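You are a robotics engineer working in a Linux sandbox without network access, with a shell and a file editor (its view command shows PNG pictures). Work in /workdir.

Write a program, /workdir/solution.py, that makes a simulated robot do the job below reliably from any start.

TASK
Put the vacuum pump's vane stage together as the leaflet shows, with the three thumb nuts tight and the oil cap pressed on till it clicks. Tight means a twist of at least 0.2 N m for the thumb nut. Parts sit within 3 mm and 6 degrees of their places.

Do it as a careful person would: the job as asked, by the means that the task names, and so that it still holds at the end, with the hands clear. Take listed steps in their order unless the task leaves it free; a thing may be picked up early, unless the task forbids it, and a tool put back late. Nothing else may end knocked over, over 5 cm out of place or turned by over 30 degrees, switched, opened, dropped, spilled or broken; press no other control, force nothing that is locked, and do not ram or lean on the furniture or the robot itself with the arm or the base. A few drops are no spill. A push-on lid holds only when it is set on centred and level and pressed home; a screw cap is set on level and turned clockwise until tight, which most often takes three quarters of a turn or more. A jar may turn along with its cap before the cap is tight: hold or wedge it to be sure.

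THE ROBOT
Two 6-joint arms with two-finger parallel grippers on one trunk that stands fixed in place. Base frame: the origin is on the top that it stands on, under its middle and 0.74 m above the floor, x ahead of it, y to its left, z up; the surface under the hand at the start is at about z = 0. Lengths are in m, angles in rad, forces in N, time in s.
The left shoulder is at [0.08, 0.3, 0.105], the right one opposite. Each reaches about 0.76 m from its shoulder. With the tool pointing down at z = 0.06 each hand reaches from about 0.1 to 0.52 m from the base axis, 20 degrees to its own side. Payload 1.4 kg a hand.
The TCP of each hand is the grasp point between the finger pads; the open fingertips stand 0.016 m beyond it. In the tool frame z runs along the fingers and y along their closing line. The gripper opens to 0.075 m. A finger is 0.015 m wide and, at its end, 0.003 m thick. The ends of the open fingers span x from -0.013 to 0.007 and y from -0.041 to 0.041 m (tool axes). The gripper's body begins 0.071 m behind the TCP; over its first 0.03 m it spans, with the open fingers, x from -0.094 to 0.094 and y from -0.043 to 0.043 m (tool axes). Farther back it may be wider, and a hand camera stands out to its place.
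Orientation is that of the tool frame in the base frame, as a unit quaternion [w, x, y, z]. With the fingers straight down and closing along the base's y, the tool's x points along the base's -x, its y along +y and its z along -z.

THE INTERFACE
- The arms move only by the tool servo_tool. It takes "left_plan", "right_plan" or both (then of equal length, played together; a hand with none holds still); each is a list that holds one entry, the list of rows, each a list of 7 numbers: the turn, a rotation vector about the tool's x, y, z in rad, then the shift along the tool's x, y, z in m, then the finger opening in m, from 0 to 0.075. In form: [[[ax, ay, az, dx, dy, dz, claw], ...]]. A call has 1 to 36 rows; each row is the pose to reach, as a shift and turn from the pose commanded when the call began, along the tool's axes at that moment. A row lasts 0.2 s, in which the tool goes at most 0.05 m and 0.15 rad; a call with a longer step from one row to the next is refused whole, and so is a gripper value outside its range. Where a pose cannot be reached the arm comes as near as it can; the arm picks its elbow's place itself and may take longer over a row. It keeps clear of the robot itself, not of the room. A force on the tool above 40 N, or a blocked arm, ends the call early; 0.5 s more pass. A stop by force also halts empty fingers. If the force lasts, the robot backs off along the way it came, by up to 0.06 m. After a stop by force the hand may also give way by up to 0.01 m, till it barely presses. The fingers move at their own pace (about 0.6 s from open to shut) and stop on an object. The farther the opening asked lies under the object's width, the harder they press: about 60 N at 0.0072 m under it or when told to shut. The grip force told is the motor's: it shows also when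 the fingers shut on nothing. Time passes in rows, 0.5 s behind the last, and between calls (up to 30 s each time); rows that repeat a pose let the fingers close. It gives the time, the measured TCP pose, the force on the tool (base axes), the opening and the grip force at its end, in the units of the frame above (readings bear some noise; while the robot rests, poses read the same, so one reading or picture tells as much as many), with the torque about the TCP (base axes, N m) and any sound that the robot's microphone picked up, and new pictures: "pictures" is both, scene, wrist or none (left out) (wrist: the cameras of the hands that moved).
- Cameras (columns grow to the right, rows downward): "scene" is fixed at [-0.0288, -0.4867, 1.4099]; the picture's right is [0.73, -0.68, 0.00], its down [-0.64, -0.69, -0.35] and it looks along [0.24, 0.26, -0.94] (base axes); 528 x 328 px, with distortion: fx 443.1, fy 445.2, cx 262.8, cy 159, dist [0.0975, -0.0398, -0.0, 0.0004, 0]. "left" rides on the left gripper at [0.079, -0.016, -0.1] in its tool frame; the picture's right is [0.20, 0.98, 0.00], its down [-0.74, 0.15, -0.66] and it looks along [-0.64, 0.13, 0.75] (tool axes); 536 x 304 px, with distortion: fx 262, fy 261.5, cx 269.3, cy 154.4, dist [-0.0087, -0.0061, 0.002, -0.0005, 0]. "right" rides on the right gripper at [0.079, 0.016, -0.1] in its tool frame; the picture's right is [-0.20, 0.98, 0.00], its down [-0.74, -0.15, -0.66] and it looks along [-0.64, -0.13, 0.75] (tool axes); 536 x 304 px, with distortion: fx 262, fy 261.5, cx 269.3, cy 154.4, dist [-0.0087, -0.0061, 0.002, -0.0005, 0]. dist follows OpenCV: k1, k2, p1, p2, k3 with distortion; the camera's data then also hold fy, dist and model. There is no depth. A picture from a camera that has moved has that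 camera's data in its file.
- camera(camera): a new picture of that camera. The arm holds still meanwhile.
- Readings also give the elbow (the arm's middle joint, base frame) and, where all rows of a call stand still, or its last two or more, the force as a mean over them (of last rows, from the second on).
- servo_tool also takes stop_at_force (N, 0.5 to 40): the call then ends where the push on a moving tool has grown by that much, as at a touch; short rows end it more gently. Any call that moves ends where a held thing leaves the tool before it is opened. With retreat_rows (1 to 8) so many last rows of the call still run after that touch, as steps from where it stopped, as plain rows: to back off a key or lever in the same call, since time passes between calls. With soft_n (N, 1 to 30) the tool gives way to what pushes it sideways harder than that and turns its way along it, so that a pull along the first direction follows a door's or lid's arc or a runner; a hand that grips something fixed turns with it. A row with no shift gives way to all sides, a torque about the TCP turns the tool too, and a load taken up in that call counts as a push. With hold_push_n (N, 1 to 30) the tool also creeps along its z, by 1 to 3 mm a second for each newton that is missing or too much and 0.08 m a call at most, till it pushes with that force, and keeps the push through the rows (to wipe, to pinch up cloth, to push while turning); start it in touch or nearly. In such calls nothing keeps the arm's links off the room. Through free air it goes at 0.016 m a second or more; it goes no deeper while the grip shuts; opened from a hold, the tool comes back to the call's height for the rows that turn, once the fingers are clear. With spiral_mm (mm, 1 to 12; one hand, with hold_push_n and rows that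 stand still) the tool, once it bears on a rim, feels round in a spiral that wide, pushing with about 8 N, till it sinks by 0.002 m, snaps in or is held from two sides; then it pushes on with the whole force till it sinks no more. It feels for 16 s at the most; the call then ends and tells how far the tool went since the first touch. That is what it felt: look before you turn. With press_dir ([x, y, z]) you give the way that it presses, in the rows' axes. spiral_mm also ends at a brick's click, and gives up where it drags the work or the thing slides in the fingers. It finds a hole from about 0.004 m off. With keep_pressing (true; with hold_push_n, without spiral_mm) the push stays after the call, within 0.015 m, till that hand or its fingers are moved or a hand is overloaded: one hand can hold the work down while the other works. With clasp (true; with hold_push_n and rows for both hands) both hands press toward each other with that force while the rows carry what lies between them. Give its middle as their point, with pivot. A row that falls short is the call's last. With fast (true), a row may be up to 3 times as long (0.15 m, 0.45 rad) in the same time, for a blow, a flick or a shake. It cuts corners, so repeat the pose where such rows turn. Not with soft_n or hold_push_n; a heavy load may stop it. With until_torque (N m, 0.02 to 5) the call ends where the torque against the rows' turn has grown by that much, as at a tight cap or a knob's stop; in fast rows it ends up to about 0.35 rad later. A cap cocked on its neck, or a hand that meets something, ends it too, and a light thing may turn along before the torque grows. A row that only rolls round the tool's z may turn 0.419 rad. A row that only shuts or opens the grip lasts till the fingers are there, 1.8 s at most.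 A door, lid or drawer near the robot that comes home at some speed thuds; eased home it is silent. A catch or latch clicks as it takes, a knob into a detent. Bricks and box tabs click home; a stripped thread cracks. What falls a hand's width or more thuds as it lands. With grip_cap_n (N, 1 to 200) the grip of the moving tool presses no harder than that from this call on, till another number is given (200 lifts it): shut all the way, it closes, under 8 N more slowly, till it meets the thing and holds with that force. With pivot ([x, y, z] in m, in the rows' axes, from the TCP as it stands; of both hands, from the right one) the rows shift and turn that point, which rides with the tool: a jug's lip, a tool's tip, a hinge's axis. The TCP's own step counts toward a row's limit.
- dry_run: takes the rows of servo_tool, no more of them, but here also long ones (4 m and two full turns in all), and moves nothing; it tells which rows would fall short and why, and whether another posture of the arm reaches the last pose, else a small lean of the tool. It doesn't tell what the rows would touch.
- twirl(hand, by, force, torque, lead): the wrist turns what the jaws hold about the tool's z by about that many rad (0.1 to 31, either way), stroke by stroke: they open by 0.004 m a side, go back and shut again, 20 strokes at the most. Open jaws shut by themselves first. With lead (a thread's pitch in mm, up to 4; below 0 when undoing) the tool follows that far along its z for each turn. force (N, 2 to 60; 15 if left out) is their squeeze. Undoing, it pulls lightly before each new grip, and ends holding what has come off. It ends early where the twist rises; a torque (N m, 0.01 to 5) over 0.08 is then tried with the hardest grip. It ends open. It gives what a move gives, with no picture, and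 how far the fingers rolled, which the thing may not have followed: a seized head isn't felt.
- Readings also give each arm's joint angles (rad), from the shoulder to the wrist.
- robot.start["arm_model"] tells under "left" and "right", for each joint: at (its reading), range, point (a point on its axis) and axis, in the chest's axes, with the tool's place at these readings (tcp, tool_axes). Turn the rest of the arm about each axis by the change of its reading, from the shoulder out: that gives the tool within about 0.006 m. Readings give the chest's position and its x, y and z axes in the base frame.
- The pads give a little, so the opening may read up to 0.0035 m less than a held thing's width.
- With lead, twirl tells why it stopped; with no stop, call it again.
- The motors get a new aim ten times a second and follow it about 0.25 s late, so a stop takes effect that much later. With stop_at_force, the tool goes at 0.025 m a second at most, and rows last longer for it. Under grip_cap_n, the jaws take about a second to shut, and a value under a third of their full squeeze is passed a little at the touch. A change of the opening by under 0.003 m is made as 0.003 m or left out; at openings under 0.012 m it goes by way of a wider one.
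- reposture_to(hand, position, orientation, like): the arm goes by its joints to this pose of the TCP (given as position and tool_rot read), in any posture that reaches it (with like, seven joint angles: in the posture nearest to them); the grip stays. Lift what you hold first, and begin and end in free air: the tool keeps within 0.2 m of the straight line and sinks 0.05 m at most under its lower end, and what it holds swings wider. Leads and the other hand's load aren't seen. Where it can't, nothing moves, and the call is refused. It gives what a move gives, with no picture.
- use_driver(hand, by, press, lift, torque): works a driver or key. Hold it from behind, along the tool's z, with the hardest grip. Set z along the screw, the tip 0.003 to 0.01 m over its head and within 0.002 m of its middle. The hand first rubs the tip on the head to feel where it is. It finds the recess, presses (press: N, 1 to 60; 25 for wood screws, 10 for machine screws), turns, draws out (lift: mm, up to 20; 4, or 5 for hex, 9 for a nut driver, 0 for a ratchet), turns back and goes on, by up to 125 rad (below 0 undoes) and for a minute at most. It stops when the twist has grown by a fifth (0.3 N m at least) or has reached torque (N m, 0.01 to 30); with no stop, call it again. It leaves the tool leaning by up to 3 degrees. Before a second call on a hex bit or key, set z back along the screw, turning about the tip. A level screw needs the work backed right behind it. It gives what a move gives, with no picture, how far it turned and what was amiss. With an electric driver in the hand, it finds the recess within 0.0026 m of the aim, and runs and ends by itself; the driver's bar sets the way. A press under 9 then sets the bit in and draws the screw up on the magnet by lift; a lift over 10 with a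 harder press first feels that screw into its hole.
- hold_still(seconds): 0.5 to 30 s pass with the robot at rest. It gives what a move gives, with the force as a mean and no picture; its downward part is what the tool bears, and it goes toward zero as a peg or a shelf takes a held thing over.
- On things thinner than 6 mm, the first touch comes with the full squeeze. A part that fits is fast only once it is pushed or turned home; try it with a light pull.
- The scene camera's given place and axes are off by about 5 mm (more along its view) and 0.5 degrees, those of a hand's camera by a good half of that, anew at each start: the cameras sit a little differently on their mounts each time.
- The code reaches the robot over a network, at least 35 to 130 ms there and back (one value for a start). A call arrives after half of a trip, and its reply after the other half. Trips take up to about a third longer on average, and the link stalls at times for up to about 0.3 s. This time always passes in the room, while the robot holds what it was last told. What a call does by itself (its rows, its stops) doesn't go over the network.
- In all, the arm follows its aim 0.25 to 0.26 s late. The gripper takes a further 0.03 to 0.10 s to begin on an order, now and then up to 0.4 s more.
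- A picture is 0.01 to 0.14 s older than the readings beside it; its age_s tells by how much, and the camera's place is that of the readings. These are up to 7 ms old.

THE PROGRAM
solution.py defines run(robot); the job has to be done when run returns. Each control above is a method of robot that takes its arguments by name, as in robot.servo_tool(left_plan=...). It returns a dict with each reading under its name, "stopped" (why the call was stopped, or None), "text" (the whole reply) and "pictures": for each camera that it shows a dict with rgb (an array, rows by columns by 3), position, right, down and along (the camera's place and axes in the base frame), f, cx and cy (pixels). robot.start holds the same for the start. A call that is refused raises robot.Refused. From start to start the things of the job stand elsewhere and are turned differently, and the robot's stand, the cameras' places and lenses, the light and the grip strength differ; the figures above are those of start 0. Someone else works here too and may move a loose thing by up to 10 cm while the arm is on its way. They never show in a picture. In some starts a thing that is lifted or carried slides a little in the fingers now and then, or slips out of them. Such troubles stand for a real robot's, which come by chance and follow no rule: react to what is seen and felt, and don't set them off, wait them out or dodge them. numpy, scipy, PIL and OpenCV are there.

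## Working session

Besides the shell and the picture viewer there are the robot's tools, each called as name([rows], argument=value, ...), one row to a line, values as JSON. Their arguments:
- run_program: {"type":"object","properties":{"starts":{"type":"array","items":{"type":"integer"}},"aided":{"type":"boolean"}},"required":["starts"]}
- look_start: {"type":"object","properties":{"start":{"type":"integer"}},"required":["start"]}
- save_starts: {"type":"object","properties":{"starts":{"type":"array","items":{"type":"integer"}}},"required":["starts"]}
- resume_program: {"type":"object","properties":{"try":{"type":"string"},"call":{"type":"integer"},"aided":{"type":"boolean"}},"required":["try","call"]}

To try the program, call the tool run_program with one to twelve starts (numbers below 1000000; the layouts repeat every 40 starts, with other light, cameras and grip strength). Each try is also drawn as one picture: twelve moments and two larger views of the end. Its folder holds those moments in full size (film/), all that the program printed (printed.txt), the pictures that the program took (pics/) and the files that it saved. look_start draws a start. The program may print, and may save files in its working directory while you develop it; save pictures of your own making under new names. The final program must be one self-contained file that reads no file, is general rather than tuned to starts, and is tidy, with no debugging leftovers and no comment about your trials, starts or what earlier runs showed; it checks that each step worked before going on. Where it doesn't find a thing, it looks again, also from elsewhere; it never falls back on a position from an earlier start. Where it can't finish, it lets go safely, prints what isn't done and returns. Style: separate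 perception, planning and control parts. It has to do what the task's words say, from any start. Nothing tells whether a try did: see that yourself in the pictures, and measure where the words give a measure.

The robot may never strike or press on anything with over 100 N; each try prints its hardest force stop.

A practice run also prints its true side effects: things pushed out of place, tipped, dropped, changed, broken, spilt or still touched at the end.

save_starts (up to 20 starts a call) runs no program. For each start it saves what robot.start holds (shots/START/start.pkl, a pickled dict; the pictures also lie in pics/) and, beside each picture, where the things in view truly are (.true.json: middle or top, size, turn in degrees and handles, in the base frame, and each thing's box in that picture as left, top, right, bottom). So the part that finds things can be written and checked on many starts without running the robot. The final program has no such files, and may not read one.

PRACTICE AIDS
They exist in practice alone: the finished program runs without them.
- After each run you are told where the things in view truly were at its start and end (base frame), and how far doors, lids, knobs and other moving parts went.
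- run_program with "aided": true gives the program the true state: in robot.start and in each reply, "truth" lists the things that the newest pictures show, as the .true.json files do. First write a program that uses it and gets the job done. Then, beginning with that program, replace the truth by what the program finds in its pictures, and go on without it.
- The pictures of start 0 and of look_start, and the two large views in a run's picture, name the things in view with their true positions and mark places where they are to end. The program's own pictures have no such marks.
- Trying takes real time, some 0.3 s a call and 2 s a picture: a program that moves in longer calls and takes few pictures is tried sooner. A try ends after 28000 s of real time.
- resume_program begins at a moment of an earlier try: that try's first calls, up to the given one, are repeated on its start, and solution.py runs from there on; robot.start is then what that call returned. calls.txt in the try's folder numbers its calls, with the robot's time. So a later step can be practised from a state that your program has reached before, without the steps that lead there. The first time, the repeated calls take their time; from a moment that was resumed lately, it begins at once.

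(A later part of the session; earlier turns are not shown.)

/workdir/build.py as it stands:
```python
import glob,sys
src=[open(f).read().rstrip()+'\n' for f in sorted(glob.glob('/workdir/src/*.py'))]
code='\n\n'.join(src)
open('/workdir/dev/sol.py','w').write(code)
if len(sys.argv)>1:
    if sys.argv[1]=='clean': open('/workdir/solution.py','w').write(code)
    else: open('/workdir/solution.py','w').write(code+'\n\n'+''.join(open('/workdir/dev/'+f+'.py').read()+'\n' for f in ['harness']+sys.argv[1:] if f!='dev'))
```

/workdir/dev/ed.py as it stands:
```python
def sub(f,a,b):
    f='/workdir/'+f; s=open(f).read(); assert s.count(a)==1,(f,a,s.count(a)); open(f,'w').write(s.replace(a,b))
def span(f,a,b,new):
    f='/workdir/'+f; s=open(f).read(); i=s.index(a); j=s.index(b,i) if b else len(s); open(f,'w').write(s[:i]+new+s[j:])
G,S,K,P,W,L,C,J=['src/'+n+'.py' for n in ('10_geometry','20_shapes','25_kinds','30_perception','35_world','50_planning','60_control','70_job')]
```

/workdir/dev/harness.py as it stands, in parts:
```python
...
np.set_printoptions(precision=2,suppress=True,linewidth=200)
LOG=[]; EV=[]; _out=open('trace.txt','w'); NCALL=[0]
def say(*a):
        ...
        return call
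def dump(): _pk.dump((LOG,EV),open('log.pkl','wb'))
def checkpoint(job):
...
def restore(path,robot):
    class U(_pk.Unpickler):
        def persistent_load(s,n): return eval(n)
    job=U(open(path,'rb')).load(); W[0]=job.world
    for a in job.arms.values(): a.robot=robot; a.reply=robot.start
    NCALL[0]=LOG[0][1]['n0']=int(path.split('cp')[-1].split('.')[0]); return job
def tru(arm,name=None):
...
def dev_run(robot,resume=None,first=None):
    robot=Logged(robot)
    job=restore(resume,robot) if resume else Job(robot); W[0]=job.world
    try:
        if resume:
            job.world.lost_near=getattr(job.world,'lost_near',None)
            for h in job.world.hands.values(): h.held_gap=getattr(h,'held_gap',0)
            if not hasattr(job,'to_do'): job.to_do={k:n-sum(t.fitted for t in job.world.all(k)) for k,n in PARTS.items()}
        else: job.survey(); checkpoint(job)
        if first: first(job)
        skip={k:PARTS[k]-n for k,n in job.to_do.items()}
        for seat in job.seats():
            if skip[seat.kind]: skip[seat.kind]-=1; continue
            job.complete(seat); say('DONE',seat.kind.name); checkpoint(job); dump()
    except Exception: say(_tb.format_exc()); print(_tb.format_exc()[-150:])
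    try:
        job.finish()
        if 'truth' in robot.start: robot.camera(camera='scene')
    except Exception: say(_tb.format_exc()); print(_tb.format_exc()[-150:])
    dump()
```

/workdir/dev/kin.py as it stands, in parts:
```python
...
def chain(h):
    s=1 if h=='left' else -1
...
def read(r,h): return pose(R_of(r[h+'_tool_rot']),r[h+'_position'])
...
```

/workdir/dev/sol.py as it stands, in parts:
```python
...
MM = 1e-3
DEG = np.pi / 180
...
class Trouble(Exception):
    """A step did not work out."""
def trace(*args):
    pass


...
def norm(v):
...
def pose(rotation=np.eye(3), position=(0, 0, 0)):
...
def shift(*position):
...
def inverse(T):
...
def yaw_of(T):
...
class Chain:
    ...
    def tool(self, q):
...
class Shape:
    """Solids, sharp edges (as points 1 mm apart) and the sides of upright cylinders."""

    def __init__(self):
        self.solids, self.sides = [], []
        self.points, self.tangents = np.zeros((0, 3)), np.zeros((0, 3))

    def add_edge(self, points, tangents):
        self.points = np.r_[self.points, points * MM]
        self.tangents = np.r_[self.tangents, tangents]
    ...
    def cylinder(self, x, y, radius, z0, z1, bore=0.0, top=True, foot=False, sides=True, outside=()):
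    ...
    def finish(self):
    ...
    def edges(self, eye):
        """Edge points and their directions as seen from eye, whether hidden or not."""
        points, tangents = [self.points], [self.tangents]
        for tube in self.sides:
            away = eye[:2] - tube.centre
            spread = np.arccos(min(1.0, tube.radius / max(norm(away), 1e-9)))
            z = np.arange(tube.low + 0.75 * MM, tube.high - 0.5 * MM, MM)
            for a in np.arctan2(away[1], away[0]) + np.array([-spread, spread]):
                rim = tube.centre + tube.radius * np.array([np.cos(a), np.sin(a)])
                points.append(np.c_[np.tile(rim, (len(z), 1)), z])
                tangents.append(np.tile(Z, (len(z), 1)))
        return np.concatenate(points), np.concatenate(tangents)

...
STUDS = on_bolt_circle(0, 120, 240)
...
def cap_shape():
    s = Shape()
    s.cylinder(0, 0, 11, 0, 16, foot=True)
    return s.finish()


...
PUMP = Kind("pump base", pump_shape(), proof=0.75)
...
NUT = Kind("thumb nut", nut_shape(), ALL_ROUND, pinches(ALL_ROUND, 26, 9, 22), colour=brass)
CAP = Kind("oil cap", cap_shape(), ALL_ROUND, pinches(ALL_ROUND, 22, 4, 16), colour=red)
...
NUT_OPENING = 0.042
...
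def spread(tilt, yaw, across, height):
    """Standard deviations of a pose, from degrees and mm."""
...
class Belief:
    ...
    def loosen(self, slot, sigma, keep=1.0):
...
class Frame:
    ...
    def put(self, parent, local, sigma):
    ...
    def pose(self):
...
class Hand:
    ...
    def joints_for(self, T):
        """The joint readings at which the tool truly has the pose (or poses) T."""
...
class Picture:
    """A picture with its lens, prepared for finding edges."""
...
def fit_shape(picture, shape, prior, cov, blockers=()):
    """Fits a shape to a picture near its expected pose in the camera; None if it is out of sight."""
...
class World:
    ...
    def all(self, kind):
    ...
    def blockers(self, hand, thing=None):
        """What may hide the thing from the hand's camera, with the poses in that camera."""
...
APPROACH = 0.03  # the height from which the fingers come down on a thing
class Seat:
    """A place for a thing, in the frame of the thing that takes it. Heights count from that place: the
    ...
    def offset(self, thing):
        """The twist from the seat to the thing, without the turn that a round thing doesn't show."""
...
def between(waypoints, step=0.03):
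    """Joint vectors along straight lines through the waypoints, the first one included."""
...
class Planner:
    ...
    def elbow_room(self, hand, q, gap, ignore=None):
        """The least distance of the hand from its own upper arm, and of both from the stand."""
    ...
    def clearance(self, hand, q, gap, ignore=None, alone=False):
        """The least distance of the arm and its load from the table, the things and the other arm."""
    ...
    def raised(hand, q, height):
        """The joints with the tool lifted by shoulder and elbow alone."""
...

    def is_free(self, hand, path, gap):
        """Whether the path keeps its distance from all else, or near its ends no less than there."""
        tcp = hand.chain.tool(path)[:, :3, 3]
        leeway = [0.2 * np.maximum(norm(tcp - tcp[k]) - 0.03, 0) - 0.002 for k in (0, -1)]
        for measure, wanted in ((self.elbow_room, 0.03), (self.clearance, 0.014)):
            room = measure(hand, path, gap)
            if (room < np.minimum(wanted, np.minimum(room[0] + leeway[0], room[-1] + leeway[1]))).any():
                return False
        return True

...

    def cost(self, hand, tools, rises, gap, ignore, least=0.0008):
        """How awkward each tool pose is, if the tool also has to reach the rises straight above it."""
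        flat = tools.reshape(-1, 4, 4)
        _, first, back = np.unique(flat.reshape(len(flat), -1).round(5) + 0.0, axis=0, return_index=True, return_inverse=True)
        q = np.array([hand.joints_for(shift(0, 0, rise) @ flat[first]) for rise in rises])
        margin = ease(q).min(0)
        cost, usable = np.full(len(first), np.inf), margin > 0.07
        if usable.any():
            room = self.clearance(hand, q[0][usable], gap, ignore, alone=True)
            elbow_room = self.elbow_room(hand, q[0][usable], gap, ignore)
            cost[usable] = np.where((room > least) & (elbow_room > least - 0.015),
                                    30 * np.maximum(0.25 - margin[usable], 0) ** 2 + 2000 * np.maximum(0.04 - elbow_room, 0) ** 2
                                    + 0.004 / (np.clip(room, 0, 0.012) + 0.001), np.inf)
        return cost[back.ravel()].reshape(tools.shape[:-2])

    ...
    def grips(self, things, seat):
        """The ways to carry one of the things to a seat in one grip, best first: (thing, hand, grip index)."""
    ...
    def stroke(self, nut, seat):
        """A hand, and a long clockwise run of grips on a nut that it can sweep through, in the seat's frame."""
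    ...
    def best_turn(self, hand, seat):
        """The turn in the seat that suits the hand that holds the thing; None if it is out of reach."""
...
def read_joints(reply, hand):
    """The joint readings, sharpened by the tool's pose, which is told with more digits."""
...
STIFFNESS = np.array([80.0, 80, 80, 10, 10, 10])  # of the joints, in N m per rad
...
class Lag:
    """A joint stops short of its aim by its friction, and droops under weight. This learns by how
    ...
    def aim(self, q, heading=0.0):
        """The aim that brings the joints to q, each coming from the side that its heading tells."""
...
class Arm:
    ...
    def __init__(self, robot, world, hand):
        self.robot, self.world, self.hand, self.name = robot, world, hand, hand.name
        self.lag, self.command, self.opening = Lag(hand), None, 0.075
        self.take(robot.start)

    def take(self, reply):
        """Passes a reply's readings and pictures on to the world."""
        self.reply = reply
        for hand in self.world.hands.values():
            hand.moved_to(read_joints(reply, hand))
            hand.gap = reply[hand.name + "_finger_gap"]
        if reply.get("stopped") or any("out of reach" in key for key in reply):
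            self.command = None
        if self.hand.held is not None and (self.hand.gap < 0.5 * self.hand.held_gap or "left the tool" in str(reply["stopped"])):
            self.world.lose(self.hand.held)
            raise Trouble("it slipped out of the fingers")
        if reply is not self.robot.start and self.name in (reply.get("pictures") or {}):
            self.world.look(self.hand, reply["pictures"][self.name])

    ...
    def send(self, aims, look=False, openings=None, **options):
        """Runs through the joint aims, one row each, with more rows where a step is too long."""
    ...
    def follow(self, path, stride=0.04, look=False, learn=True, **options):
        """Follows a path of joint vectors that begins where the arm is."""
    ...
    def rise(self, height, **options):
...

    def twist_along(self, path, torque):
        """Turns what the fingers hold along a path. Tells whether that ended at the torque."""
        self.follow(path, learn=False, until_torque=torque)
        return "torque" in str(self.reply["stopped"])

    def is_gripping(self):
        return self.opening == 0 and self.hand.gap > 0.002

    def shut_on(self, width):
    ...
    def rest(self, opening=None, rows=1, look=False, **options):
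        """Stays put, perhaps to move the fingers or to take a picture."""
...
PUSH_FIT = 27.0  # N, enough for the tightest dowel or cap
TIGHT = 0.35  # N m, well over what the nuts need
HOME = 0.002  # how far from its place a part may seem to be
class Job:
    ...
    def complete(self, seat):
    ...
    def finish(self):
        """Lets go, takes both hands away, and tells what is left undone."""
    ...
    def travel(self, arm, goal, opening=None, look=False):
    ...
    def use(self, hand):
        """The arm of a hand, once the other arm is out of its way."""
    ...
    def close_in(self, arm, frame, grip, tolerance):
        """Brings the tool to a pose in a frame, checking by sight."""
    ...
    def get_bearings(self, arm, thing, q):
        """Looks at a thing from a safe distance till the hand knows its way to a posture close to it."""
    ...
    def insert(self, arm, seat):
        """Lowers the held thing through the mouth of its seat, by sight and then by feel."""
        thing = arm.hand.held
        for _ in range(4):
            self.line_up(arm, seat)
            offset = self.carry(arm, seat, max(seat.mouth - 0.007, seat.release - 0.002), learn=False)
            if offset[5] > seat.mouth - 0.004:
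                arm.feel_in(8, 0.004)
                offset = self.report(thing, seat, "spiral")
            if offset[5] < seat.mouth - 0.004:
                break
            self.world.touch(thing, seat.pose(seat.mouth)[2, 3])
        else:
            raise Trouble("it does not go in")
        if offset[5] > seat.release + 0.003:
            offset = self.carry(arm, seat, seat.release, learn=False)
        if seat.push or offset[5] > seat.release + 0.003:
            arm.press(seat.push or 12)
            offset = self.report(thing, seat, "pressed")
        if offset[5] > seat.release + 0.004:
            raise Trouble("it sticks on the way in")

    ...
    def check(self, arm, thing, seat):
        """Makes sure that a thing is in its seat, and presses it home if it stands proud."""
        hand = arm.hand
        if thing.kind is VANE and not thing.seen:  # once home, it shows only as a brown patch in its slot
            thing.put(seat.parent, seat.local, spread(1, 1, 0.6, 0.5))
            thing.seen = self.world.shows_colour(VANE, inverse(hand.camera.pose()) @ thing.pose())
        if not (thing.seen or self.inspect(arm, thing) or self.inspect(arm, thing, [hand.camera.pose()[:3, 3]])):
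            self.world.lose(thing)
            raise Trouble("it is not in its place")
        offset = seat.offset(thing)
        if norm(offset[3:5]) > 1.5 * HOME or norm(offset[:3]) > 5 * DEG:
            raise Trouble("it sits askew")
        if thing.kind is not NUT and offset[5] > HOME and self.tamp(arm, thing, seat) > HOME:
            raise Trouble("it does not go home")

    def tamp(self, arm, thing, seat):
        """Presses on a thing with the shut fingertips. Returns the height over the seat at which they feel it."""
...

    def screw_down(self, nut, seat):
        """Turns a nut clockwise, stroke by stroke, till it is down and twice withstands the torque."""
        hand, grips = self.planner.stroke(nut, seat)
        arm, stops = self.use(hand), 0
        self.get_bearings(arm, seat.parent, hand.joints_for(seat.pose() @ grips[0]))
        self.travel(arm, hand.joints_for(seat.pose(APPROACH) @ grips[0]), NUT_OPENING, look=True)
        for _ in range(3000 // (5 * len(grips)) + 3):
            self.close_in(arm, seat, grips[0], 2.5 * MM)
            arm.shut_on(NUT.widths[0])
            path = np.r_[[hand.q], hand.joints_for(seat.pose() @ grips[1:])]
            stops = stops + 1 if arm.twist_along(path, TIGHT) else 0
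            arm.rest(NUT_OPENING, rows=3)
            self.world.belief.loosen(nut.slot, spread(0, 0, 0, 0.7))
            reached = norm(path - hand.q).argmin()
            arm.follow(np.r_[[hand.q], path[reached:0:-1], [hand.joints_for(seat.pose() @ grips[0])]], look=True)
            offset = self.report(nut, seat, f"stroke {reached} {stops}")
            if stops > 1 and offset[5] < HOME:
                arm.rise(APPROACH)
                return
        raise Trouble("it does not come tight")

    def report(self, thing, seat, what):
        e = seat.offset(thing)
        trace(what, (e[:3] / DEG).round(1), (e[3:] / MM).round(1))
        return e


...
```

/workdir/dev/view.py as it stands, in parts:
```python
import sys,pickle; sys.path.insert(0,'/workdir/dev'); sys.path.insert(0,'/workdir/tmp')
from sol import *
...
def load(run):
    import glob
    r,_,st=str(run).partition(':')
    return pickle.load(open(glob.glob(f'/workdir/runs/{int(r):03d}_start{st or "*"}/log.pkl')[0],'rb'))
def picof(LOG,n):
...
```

```bash
cd /workdir && COLS=260 dev/tr 25 0 9999 | grep -v -e CHECK -e "at grip" -e "\] gap" | sed 's/  */ /g' | cut -c1-250
```

```text
[494] END 0 -0.7009622961518924 [0.06, 0.13, 0.19] [154.0]
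[495] END 1 -0.6303708608359596 [0.18, 0.22, 0.37] [154.0]
[496] END 2 0.16920770337728877 [0.12, 0.06, 0.43] [153.0]
[497] END 3 1.1565704463352926 [0.13, 0.16, 0.37] [154.0]
[498] END 4 2.1775371306076656 [0.06, 0.08, 0.38] [154.0]
[499] END 5 3.260100081583731 [0.15, 0.03, 0.35] [154.0]
[500] END 6 4.621478778010474 [0.13, 0.02, 0.32] [154.0]
[501] END 7 5.635949274541381 [0.09, 0.01, 0.28] [154.0]
[502] END 8 6.852715925524383 [0.09, -0.02, 0.21] [154.0]
[503] END 9 7.85613042570808 [0.03, -0.03, 0.18] [154.0]
[504] END 10 8.91907897766531 [0.09, 0.02, 0.22] [154.0]
[505] END 11 10.159947137287773 [0.1, 0.06, 0.17] [154.0]
[511] END 0 0.14206590083106818 [0.08, 0.04, 0.1] [101.0]
[512] END 1 0.9539001371269145 [0.13, 0.0, 0.04] [100.0]
[513] END 2 1.965025170251606 [0.11, 0.09, 0.09] [99.0]
[514] END 3 3.0100537633645774 [0.18, 0.11, 0.08] [98.0]
[515] END 4 4.067693060892627 [0.19, 0.1, 0.07] [97.0]
[516] END 5 5.048503355120516 [0.19, 0.11, 0.05] [96.0]
[517] END 6 5.882485840430213 [0.15, 0.08, 0.11] [95.0]
[518] END 7 6.827660608505022 [0.15, 0.06, 0.1] [94.0]
[519] END 8 7.784925924242617 [0.14, 0.08, 0.09] [93.0]
[520] END 9 8.702498766618847 [0.15, 0.08, 0.06] [92.0]
[521] END 10 9.565526283140727 [0.2, 0.09, 0.08] [91.0]
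[522] END 11 10.484972636660208 [0.23, 0.09, 0.05] [90.0]
[528] END 0 -0.3574165708261132 [-0.11, -0.06, 0.0] [79.0]
[529] END 1 -0.5979923627793448 [-0.12, -0.01, -0.09] [79.0]
[530] END 2 -1.8156902329705036 [-0.06, -0.06, -0.14] [80.0]
[531] END 3 -3.062088223447146 [0.03, -0.03, -0.05] [81.0]
[532] END 4 -3.95960603280746 [0.08, 0.02, -0.05] [82.0]
[533] END 5 -4.8092105218803045 [0.1, 0.01, -0.04] [83.0]
[534] END 6 -5.924334482516352 [-0.08, -0.07, -0.05] [84.0]
[535] END 7 -6.854914935604234 [-0.09, -0.11, -0.04] [85.0]
[536] END 8 -8.049836015550897 [0.01, 0.0, -0.05] [87.0]
[537] END 9 -8.839530798164192 [-0.02, 0.0, -0.07] [87.0]
[538] END 10 -9.597764315773329 [-0.02, -0.06, -0.04] [88.0]
[539] END 11 -10.929879417273066 [0.03, 0.01, -0.04] [90.0]
[542] FREE 0 0.10834138666786249 [0.04, 0.04, 0.03]
[543] FREE 2 2.203107450528515 [0.01, -0.02, 0.03]
[544] FREE 4 4.170699203911787 [0.0, -0.02, 0.03]
[545] FREE 6 5.825059029595728 [0.08, -0.04, 0.03]
[545] [[ 9.44 0. -0.86 0. 0. ]
 [ 19.3 70.34 -3.61 -13.16 -127.37]
 [ 20.34 28.4 -0.86 -16.54 -130.23]
 [ 30.29 -0.88 -0.25 -13.14 -976.97]
 [ 19.02 -0.33 2.26 -4.43 -988.95]
 [ 19.5 0.08 -1.21 -0.2 -978.52]]
```

View /workdir/tmp/a.png

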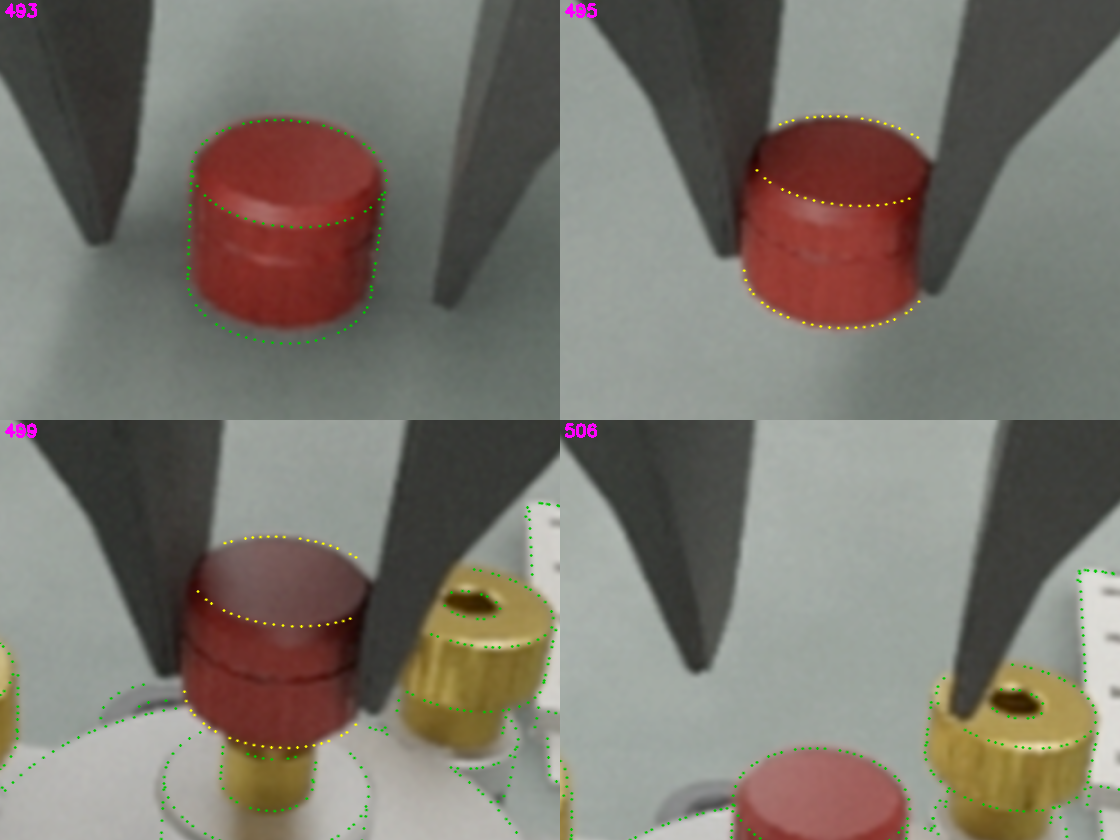

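```bash
cd /workdir && COLS=140 dev/tr 24 489 500 v | grep -e "oil cap" -e "at " -e gap\ [0-9]*\\.[0-9]*\ 22; cat > dev/cp.py <<'E'
import sys,glob,pickle; sys.path.insert(0,'/workdir/dev')
from view import *
def job_at(run,n):
    r,_,st=str(run).partition(':'); d=glob.glob(f'/workdir/runs/{int(r):03d}_start{st or "*"}')[0]
    ns=[int(f.split('cp')[-1][:-4]) for f in glob.glob(d+'/cp*.pkl')]; n=max(k for k in ns if k<=n)
    class U(pickle.Unpickler):
        def persistent_load(s,n): return eval('sol.'+n)
    return U(open(f'{d}/cp{n}.pkl','rb')).load()
np.set_printoptions(precision=2,suppress=True,linewidth=200)
E
cat > tmp/rt.py <<'E'
import sys; sys.path.insert(0,'/workdir/dev')
from cp import *
job=job_at(24,374); w=job.world; pl=job.planner; LOG,EV=load(24); n0=175
hand=w.hands['right']; hand.q=read_joints(LOG[381-n0][2],hand); hand.gap=.0245
nut=[n for n in w.all(NUT) if not n.fitted][0]
k=[i for i,g in enumerate(NUT.grips) if round(np.arcsin(-g[2,0])/DEG)==-20][0]
nut.put(hand,inverse(NUT.grips[k]),np.zeros(6)); hand.held=nut
seat=Seat(NUT,w.all(PUMP)[0],shift(*np.array(STUDS[2])*MM,.0365),14.5,7.5)
turn=pl.best_turn(hand,seat); goal=hand.joints_for(seat.pose(seat.entry)@turn@inverse(nut.local))
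print(hand.q,goal)
for vias in ([],[pl.raised(hand,hand.q,.06),pl.raised(hand,goal,.03)],[pl.raised(hand,hand.q,.1),pl.raised(hand,goal,.06)]):
    p=between([hand.q,*vias,goal]); print(np.array(vias)); print((pl.elbow_room(hand,p,.0245)/MM).round()); print((pl.clearance(hand,p,.0245)/MM).round())
E
python tmp/rt.py
```

```text
[489] grip oil cap left yaw 90 pitch 20 0.022
[491]      see oil cap   sup 0.61 len  192 chi   5.7 [ 0.2  0.2  0.2  0.4  3.1 -1.8]
[491] at grip [ 0.1  -0.31 -0.75] [ 5.43 -1.09 30.34]
[493]      see oil cap   sup 0.54 len  208 chi   2.3 [ 0.2  0.2  0.1 -0.4  1.4 -1.3]
[493] at grip [-0.03 -0.08 -0.31] [-0.65 -0.84  0.6 ]
[494] gap 20.6 22.0
[495]      see oil cap   sup 0.77 len  116 chi  19.1 [-4.8 -0.   1.5 -0.2  2.6 -0.8]
[496]      see oil cap   sup 0.78 len  116 chi   1.1 [-0.2  0.   1.5 -0.2  0.8 -0.5]
[498]      see oil cap   sup 0.73 len  116 chi   0.3 [-0.   0.   0.6 -0.1  0.4 -0.3]
[498] at 12 [-0.3 -0.1  0. ] [ 0.3 -1.  13.3]
[499]      see oil cap   sup 0.70 len  116 chi   0.3 [-0.1 -0.   0.6 -0.1  0.3 -0.2]
[499] at 12 [-0.2 -0.   0. ] [ 0.2 -0.4 13.4]
[500]      see oil cap   sup 0.76 len  116 chi   0.2 [ 0.1 -0.   0.5 -0.1  0.3 -0.2]
[500] at 1 [0.4 0.4 0. ] [ 0.7 -1.4  6.4]
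[ 0.12 -0.23  2.43  1.21  1.77 -0.61] [ 1.03 -0.11  1.95  1.28  1.9  -1.55]
[]
[ 16.  21.  24.  27.  30.  34.  37.  40.  44.  47.  51.  55.  59.  63.  67.  71.  75.  79.  84.  88.  93.  97. 101. 105. 108. 112. 115. 118. 120. 122. 125. 127.]
[28. 28. 28. 22. 25. 27. 30. 32. 35. 37. 40. 43. 45. 46. 41. 38. 36. 36. 35. 33. 32. 32. 31. 30. 29. 27. 24. 22. 18. 12. 13. 17.]
[[ 0.12 -0.47  2.48  1.21  1.77 -0.61]
 [ 1.03 -0.21  1.92  1.28  1.9  -1.55]]
[ 16.  14.  13.  11.   9.   6.   4.   2.  -1.   2.   5.   9.  12.  16.  20.  24.  29.  33.  38.  43.  47.  52.  57.  63.  68.  73.  78.  83.  89.  94.  98. 102. 106. 110. 115. 118. 121. 124. 127.
 130. 129. 129. 128. 127.]
[28. 29. 30. 31. 32. 33. 34. 35. 35. 36. 31. 34. 36. 39. 43. 46. 50. 53. 57. 61. 64. 68. 71. 71. 67. 65. 64. 63. 62. 61. 59. 57. 55. 50. 44. 40. 38. 39. 42. 44. 37. 30. 23. 17.]
[[ 0.12 -0.47  2.45  1.21  1.77 -0.61]
 [ 1.03 -0.3   1.89  1.28  1.9  -1.55]]
[ 16.  15.  14.  13.  12.  11.   9.   7.   6.   9.  12.  15.  19.  23.  27.  31.  36.  40.  45.  50.  55.  60.  65.  70.  75.  80.  85.  90.  96. 101. 105. 109. 113. 117. 121. 124. 127. 130. 134.
 133. 133. 132. 132. 131. 129. 128. 127.]
[ 28.  30.  31.  33.  32.  35.  35.  34.  33.  34.  36.  40.  43.  47.  51.  55.  59.  64.  68.  72.  76.  80.  85.  89.  93. 111.  81.  80.  78.  78.  76.  70.  66.  63.  62.  62.  63.  66.  69.
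  73.  65.  57.  48.  40.  32.  24.  17.]
```

```bash
cd /workdir && cat > tmp/cap.py <<'E'
import sys; sys.path.insert(0,'/workdir/dev')
from cp import *
LOG,EV=load(24); n0=175
E=[e for e in EV if e['ev']=='sight' and e['name']=='oil cap' and e['length']>100]
print([(e['n'],round(e['support'],2)) for e in E])
pics={e['n']:Picture(picof(LOG,e['n']-n0)[0],48) for e in E}
def mk(rt,zs,r,zb,mid):
    s=Shape(); s.cylinder(0,0,r,zb,zs,foot=True,top=mid); s.cylinder(0,0,rt,zs,16,sides=False); return s.finish()
out=[]
for p in itertools.product((9,9.5,10,10.5),(14,14.5,15),(10.6,11),(0,1),(True,False)):
    sh=mk(*p); sup=[]; d=[]
    for e in E:
        f=fit_shape(pics[e['n']],sh,e['prior'],np.diag(spread(2,.1,2,2)**2),blockers(e)); sup.append(f.support)
    out.append((np.mean(sup),p,np.round(sup,2)))
for o in sorted(out,key=lambda o:-o[0])[:8]: print(o)
E
python tmp/cap.py
```

```text
[(491, np.float64(0.61)), (493, np.float64(0.54)), (495, np.float64(0.77)), (496, np.float64(0.78)), (498, np.float64(0.73)), (499, np.float64(0.7)), (500, np.float64(0.76)), (506, np.float64(0.84))]
(np.float64(0.9210194678889463), (9.5, 14, 11, 0, False), array([0.84, 0.91, 0.95, 0.97, 0.91, 0.94, 0.95, 0.9 ]))
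(np.float64(0.9205160964306673), (9.5, 14.5, 11, 0, False), array([0.85, 0.9 , 0.95, 0.97, 0.91, 0.94, 0.95, 0.9 ]))
(np.float64(0.9205160964306673), (9.5, 15, 11, 0, False), array([0.85, 0.9 , 0.95, 0.97, 0.91, 0.94, 0.95, 0.9 ]))
(np.float64(0.9092357193587812), (9.5, 14, 10.6, 0, False), array([0.81, 0.87, 0.97, 0.97, 0.91, 0.92, 0.97, 0.85]))
(np.float64(0.9090780561763342), (9.5, 14.5, 10.6, 0, False), array([0.81, 0.86, 0.97, 0.97, 0.91, 0.92, 0.97, 0.86]))
(np.float64(0.9090780561763342), (9.5, 15, 10.6, 0, False), array([0.81, 0.86, 0.97, 0.97, 0.91, 0.92, 0.97, 0.86]))
(np.float64(0.9055345575898291), (9, 14.5, 10.6, 1, False), array([0.83, 0.89, 0.96, 0.96, 0.89, 0.9 , 0.93, 0.9 ]))
(np.float64(0.9055345575898291), (9, 15, 10.6, 1, False), array([0.83, 0.89, 0.96, 0.96, 0.89, 0.9 , 0.93, 0.9 ]))
```

```bash
cd /workdir && cat > tmp/cap.py <<'E'
import sys; sys.path.insert(0,'/workdir/dev')
from cp import *
D=[]
for run in ('24:0','20:0','20:5','20:7','20:19'):
    LOG,EV=load(run); n0=LOG[0][1]['n0']
    E=[e for e in EV if e['ev']=='sight' and e['name']=='oil cap']
    D+=[(e,Picture(picof(LOG,e['n']-n0)[0],48)) for e in E[:8]]
print([(e['n'],round(e['length']),round(float(e['support']),2)) for e,_ in D])
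def mk(rt,zt,mid):
    s=Shape(); s.cylinder(0,0,11,0,14.5,foot=True,top=mid); s.cylinder(0,0,rt,14.5,zt,sides=False); return s.finish()
for p in ((9.5,16,False),(9.5,16,True),(10,15.7,False),(10.3,15.5,False),(10.6,15.2,False),(10.9,14.8,False)):
    sh=mk(*p); sup=[]
    for e,pic in D:
        f=fit_shape(pic,sh,e['fit'],np.diag(spread(1,.1,1.5,1.5)**2),blockers(e)); sup.append(f.support)
    print(p,np.mean(sup).round(2),(np.array(sup)*100).astype(int))
E
python tmp/cap.py
```

```text
[(491, 192, 0.61), (493, 208, 0.54), (495, 116, 0.77), (496, 116, 0.78), (498, 116, 0.73), (499, 116, 0.7), (500, 116, 0.76), (501, 70, 0.78), (8, 64, 0.8), (12, 62, 0.75), (16, 84, 0.76), (8, 72, 0.75), (12, 70, 0.85), (18, 82, 0.75), (8, 74, 0.7), (16, 70, 0.72), (46, 124, 0.7), (48, 110, 0.77), (49, 112, 0.76), (50, 96, 0.74), (51, 86, 0.75), (54, 82, 0.74)]
(9.5, 16, False) 0.76 [83 90 75 70 67 71 73 77 77 75 83 67 63 70 65 75 81 80 76 79 87 86]
(9.5, 16, True) 0.78 [85 86 81 80 73 75 77 58 75 75 82 74 69 72 70 75 83 85 82 83 87 87]
(10, 15.7, False) 0.79 [83 87 90 89 82 81 83 85 86 85 85 73 69 76 71 83 80 58 55 73 79 82]
(10.3, 15.5, False) 0.77 [75 79 86 86 78 80 80 83 88 82 84 76 76 81 75 83 63 69 65 64 64 63]
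(10.6, 15.2, False) 0.79 [71 73 79 79 72 70 73 83 89 86 82 82 83 83 80 86 74 82 78 75 74 74]
(10.9, 14.8, False) 0.8 [86 87 65 66 61 63 62 81 84 82 83 85 88 85 79 83 82 87 85 81 84 85]
```

```bash
cd /workdir/dev && python - <<'E'
from ed import *
sub(S,'''"""Solids, sharp edges (as points 1 mm apart) and the sides of upright cylinders."""''','''"""Solids, sharp edges (as points 1 mm apart), and what shows only against the background: the
    sides of upright cylinders, and the far half of their rounded rims."""''')
sub(S,'self.solids, self.sides = [], []','self.solids, self.sides, self.rounded = [], [], []')
sub(S,'''        return np.concatenate(points), np.concatenate(tangents)''','''            if tube in self.rounded:
                a = np.arctan2(away[1], away[0]) + np.arange(spread, 2 * np.pi - spread, MM / tube.radius)
                points.append(np.c_[tube.centre + tube.radius * np.c_[np.cos(a), np.sin(a)], tube.high + 0 * a])
                tangents.append(np.c_[-np.sin(a), np.cos(a), 0 * a])
        return np.concatenate(points), np.concatenate(tangents)''')
sub(S,'''    s.cylinder(0, 0, 11, 0, 16, foot=True)
''','''    s.cylinder(0, 0, 11, 0, 14.6, top=False, foot=True)
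    s.rounded.append(s.solids[0])
    s.cylinder(0, 0, 9.5, 14.6, 16, sides=False)
''')
span(L,'    def is_free','    def cost(','''    def is_free(self, hand, path, gap, care):
        """Whether the path keeps its distance from all else, or near its ends no less than there."""
        tcp = hand.chain.tool(path)[:, :3, 3]
        leeway = [0.2 * care * np.maximum(norm(tcp - tcp[k]) - 0.03, 0) - 0.002 / care for k in (0, -1)]
        for measure, wanted in ((self.elbow_room, 0.03), (self.clearance, 0.014)):
            room = measure(hand, path, gap)
            if (room < np.minimum(care * wanted, np.minimum(room[0] + leeway[0], room[-1] + leeway[1]))).any():
                return False
        return True

    def route(self, hand, goal, gap):
        """A free path of joint vectors from where the arm is to the goal."""
        ways = [[self.raised(hand, hand.q + share * (goal - hand.q), h) for h in (0.03, 0.06, 0.1, 0.15)] for share in (0, 0.5, 1)]
        detours = [[]] + [[via] for via in ways[0] + ways[1] + ways[2]] + [[a, b] for a in ways[0] + ways[1] for b in ways[2]]
        detours.sort(key=lambda vias: len(between([hand.q, *vias, goal])))
        for _ in range(60):
            via = self.raised(hand, (hand.q + goal) / 2 + self.random.normal(0, [0.4, 0.4, 0.3, 0.4, 0.2, 0.6]), 0.12)
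            detours.append([ways[0][1]] * self.random.integers(2) + [via] + [ways[2][1]] * self.random.integers(2))
        for care, vias in itertools.product((1.0, 0.5), detours):
            path = between([hand.q, *vias, goal])
            if self.is_free(hand, path, gap, care):
                return path
        raise Trouble("there is no free way for the arm")

''')
span(C,'    def twist_along','    def is_gripping','''    def wring(self, path, torque):
        """Turns what the fingers hold clockwise along a path: briskly till it gets stiff, then in small
        steps till it withstands a torque at rest. Returns the most that it withstood."""
        hand, most = self.hand, 0.0
        if self.follow(path, learn=False, until_torque=0.2):
            return most
        fine = np.insert(path, range(1, len(path)), (path[1:] + path[:-1]) / 2, axis=0)
        for k in range(norm(fine - hand.q).argmin() + 1, len(fine)):
            self.send([self.lag.aim(fine[k], np.clip((fine[k] - fine[k - 1]) / 0.002, -1, 1))] * 3)
            wound_up = yaw_of(hand.chain.tool(hand.q) @ inverse(hand.chain.tool(fine[k]))) * STIFFNESS[5]
            most = max(most, min(self.reply[self.name + "_ft_torque"][2], wound_up + 0.1))
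            trace("wring", k, self.reply[self.name + "_ft_torque"][2], round(wound_up, 2))
            if most >= torque:
                break
        return most

''')
span(J,'    def screw_down','    def report','''    def screw_down(self, nut, seat):
        """Turns a nut clockwise, stroke by stroke, till it is down and tight. Where the fingers slip
        before the twist that is aimed at, a little less will do."""
        hand, grips = self.planner.stroke(nut, seat)
        arm, wanted = self.use(hand), 2.1 * TIGHT
        self.get_bearings(arm, seat.parent, hand.joints_for(seat.pose() @ grips[0]))
        self.travel(arm, hand.joints_for(seat.pose(APPROACH) @ grips[0]), NUT_OPENING, look=True)
        for _ in range(600 // len(grips) + 3):
            self.close_in(arm, seat, grips[0], 2.5 * MM)
            arm.shut_on(NUT.widths[0])
            path = np.r_[[hand.q], hand.joints_for(seat.pose() @ grips[1:])]
            twist_held = arm.wring(path, wanted)
            arm.rest(NUT_OPENING, rows=3)
            self.world.belief.loosen(nut.slot, spread(0, 0, 0, 0.7))
            arm.follow(np.r_[[hand.q], path[norm(path - hand.q).argmin():0:-1], [hand.joints_for(seat.pose() @ grips[0])]], look=True)
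            if self.report(nut, seat, f"stroke {twist_held:.2f}")[5] < HOME and twist_held >= wanted:
                arm.rise(APPROACH)
                return
            if twist_held > 1.5 * TIGHT:
                wanted = max(1.5 * TIGHT, 0.95 * min(wanted, twist_held))
        raise Trouble("it does not come tight")

''')
sub(J,'TIGHT = 0.35  # N m, well over what the nuts need','TIGHT = 0.2  # N m, the least twist of a nut')
sub(C,'''        self.reply = reply
''','''        self.reply = reply
        self.clicked |= any(sound in str(reply.get("heard")) for sound in ("snap", "click"))
''')
sub(C,'''self.lag, self.command, self.opening = Lag(hand), None, 0.075''','''self.lag, self.command, self.opening, self.clicked = Lag(hand), None, 0.075, False''')
sub(J,'''        thing = arm.hand.held
        for _ in range(4):''','''        thing, arm.clicked = arm.hand.held, False
        for _ in range(4):''')
sub(J,'''        if thing.kind is not NUT and offset[5] > HOME and self.tamp(arm, thing, seat) > HOME:
            raise Trouble("it does not go home")
''','''        if thing.kind is CAP and not arm.clicked:
            self.tamp(arm, thing, seat)
            if not arm.clicked:
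                raise Trouble("it has not clicked")
        elif thing.kind is not NUT and offset[5] > HOME and self.tamp(arm, thing, seat) > HOME:
            raise Trouble("it does not go home")
''')
E
cd /workdir && python build.py full && sed -i 's/^for p in ((9.5,16,False).*/for p in (0,):/; s/sh=mk(\*p)/sh=CAP.shape/; s/spread(1,.1,1.5,1.5)/spread(2,.1,2,2)/' tmp/cap.py && python tmp/cap.py | tail -1; grep -h "heard" runs/0*/trace.txt | grep -o "'heard.*" | sort | uniq -c
```

```text
0 0.85 [86 89 95 95 90 93 92 95 79 81 84 72 70 74 72 78 85 78 81 83 89 92]
      1 'heard': 'snap'}
```

```bash
cd /workdir && df -h . | tail -1; du -sh runs; ls runs/024_start0/pics | sed -n '1,6p;$p'; ls runs/020_start0/pics | sed -n '1,14p;$p'; head -5 runs/020_start0/calls.txt; python - <<'E'
import sys; sys.path.insert(0,'/workdir/dev')
from view import *
LOG,EV=load('20:0')
print([(n,list(r['pictures'])) for n,(a,k,r) in enumerate(LOG) if isinstance(r,dict) and r.get('pictures')][:7]); print({k:v for k,v in LOG[2][2]['pictures']['left'].items() if k!='rgb'})
E
```

```text
/dev/vda        252G  2.7G   79G   4% /
1.2G	runs
213_right.json
213_right.png
214_right.json
214_right.png
216_right.json
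216_right.png
567_scene.png
000_left.json
000_left.png
000_right.json
000_right.png
000_scene.json
000_scene.png
002_left.json
002_left.png
005_right.json
005_right.png
007_right.json
007_right.png
011_right.json
011_right.png
211_right.png
1 0.8 s reposture_to
2 4.2 s servo_tool
3 5.0 s reposture_to
4 8.4 s servo_tool
5 9.6 s reposture_to
[(0, ['scene', 'right', 'left']), (2, ['left']), (4, ['right']), (6, ['right']), (8, ['right']), (10, ['right']), (12, ['right'])]
{'position': array([0.1569, 0.3779, 0.3043]), 'right': array([-0.8279,  0.5554, -0.0781]), 'down': array([0.1678, 0.3781, 0.9105]), 'along': array([ 0.5352,  0.7407, -0.4062]), 'f': 262.0, 'cx': 269.3, 'cy': 154.4, 'fy': 261.5, 'dist': array([-0.0087, -0.0061,  0.002 , -0.0005,  0.    ]), 'model': 'radial', 'age_s': 0.03}
```

```bash
cd /workdir/dev && python - <<'E'
s=open('harness.py').read()
s=s.replace("LOG=[]; EV=[];","""class _Log:
    def __init__(s,name): s.f=open(name,'wb')
    def append(s,x): _pk.dump(x,s.f); s.f.flush()
LOG=_Log('calls.pkl'); EV=_Log('events.pkl');""")
s=s.replace("def dump(): _pk.dump((LOG,EV),open('log.pkl','wb'))","def dump(): pass")
s=s.replace("NCALL[0]=LOG[0][1]['n0']=int(path.split('cp')[-1].split('.')[0]); return job","NCALL[0]=int(path.split('cp')[-1].split('.')[0]); open('n0','w').write(str(NCALL[0])); return job")
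s=s.replace("job.complete(seat); say('DONE',seat.kind.name);","job.complete(seat); say('DONE',seat.kind.name); ")
open('harness.py','w').write(s)
s=open('view.py').read()
s=s.replace("""    return pickle.load(open(glob.glob(f'/workdir/runs/{int(r):03d}_start{st or "*"}/log.pkl')[0],'rb'))""","""    import os
    d=glob.glob(f'/workdir/runs/{int(r):03d}_start{st or "*"}')[0]
    if os.path.exists(d+'/log.pkl'): return pickle.load(open(d+'/log.pkl','rb'))
    def items(f):
        f=open(f,'rb'); out=[]
        while True:
            try: out.append(pickle.load(f))
            except Exception: return out
    LOG=items(d+'/calls.pkl'); LOG[0][1]['n0']=int(open(d+'/n0').read()) if os.path.exists(d+'/n0') else 0
    return LOG,items(d+'/events.pkl')""")
open('view.py','w').write(s)
E
cat > /workdir/dev/rep <<'E'
#!/bin/bash
# usage: rep RUN  -- one-line summaries of all starts of a run
for d in $(ls -dv /workdir/runs/$(printf %03d $1)_start*); do
f=$d/trace.txt
echo "== ${d##*_} calls $(tail -1 $f | cut -d']' -f1 | tr -d '[') done $(grep -c DONE $f) spirals $(grep -c '] spiral' $f) tamps $(grep -c tamped $f) | $(grep -o 'stroke 0\.[2-9][0-9]' $f | cut -d' ' -f2 | tr '\n' ' ')"
grep -e TROUBLE -e MOVED -e Error -e REFUSED -e "heard" -e "stopped in" -e "out of reach" $f | grep -v -e "it sank" -e "torque grew" -e "'snap'" | sed -E 's/servo_tool (left|right) rows [0-9]+ t [0-9.]+//; s/M \[[^]]*\]//; s/  */ /g' | cut -c1-${COLS:-150} | head -${N:-12}
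done
E
chmod +x /workdir/dev/rep; cd /workdir && python build.py full
```

```text
(no output)
```

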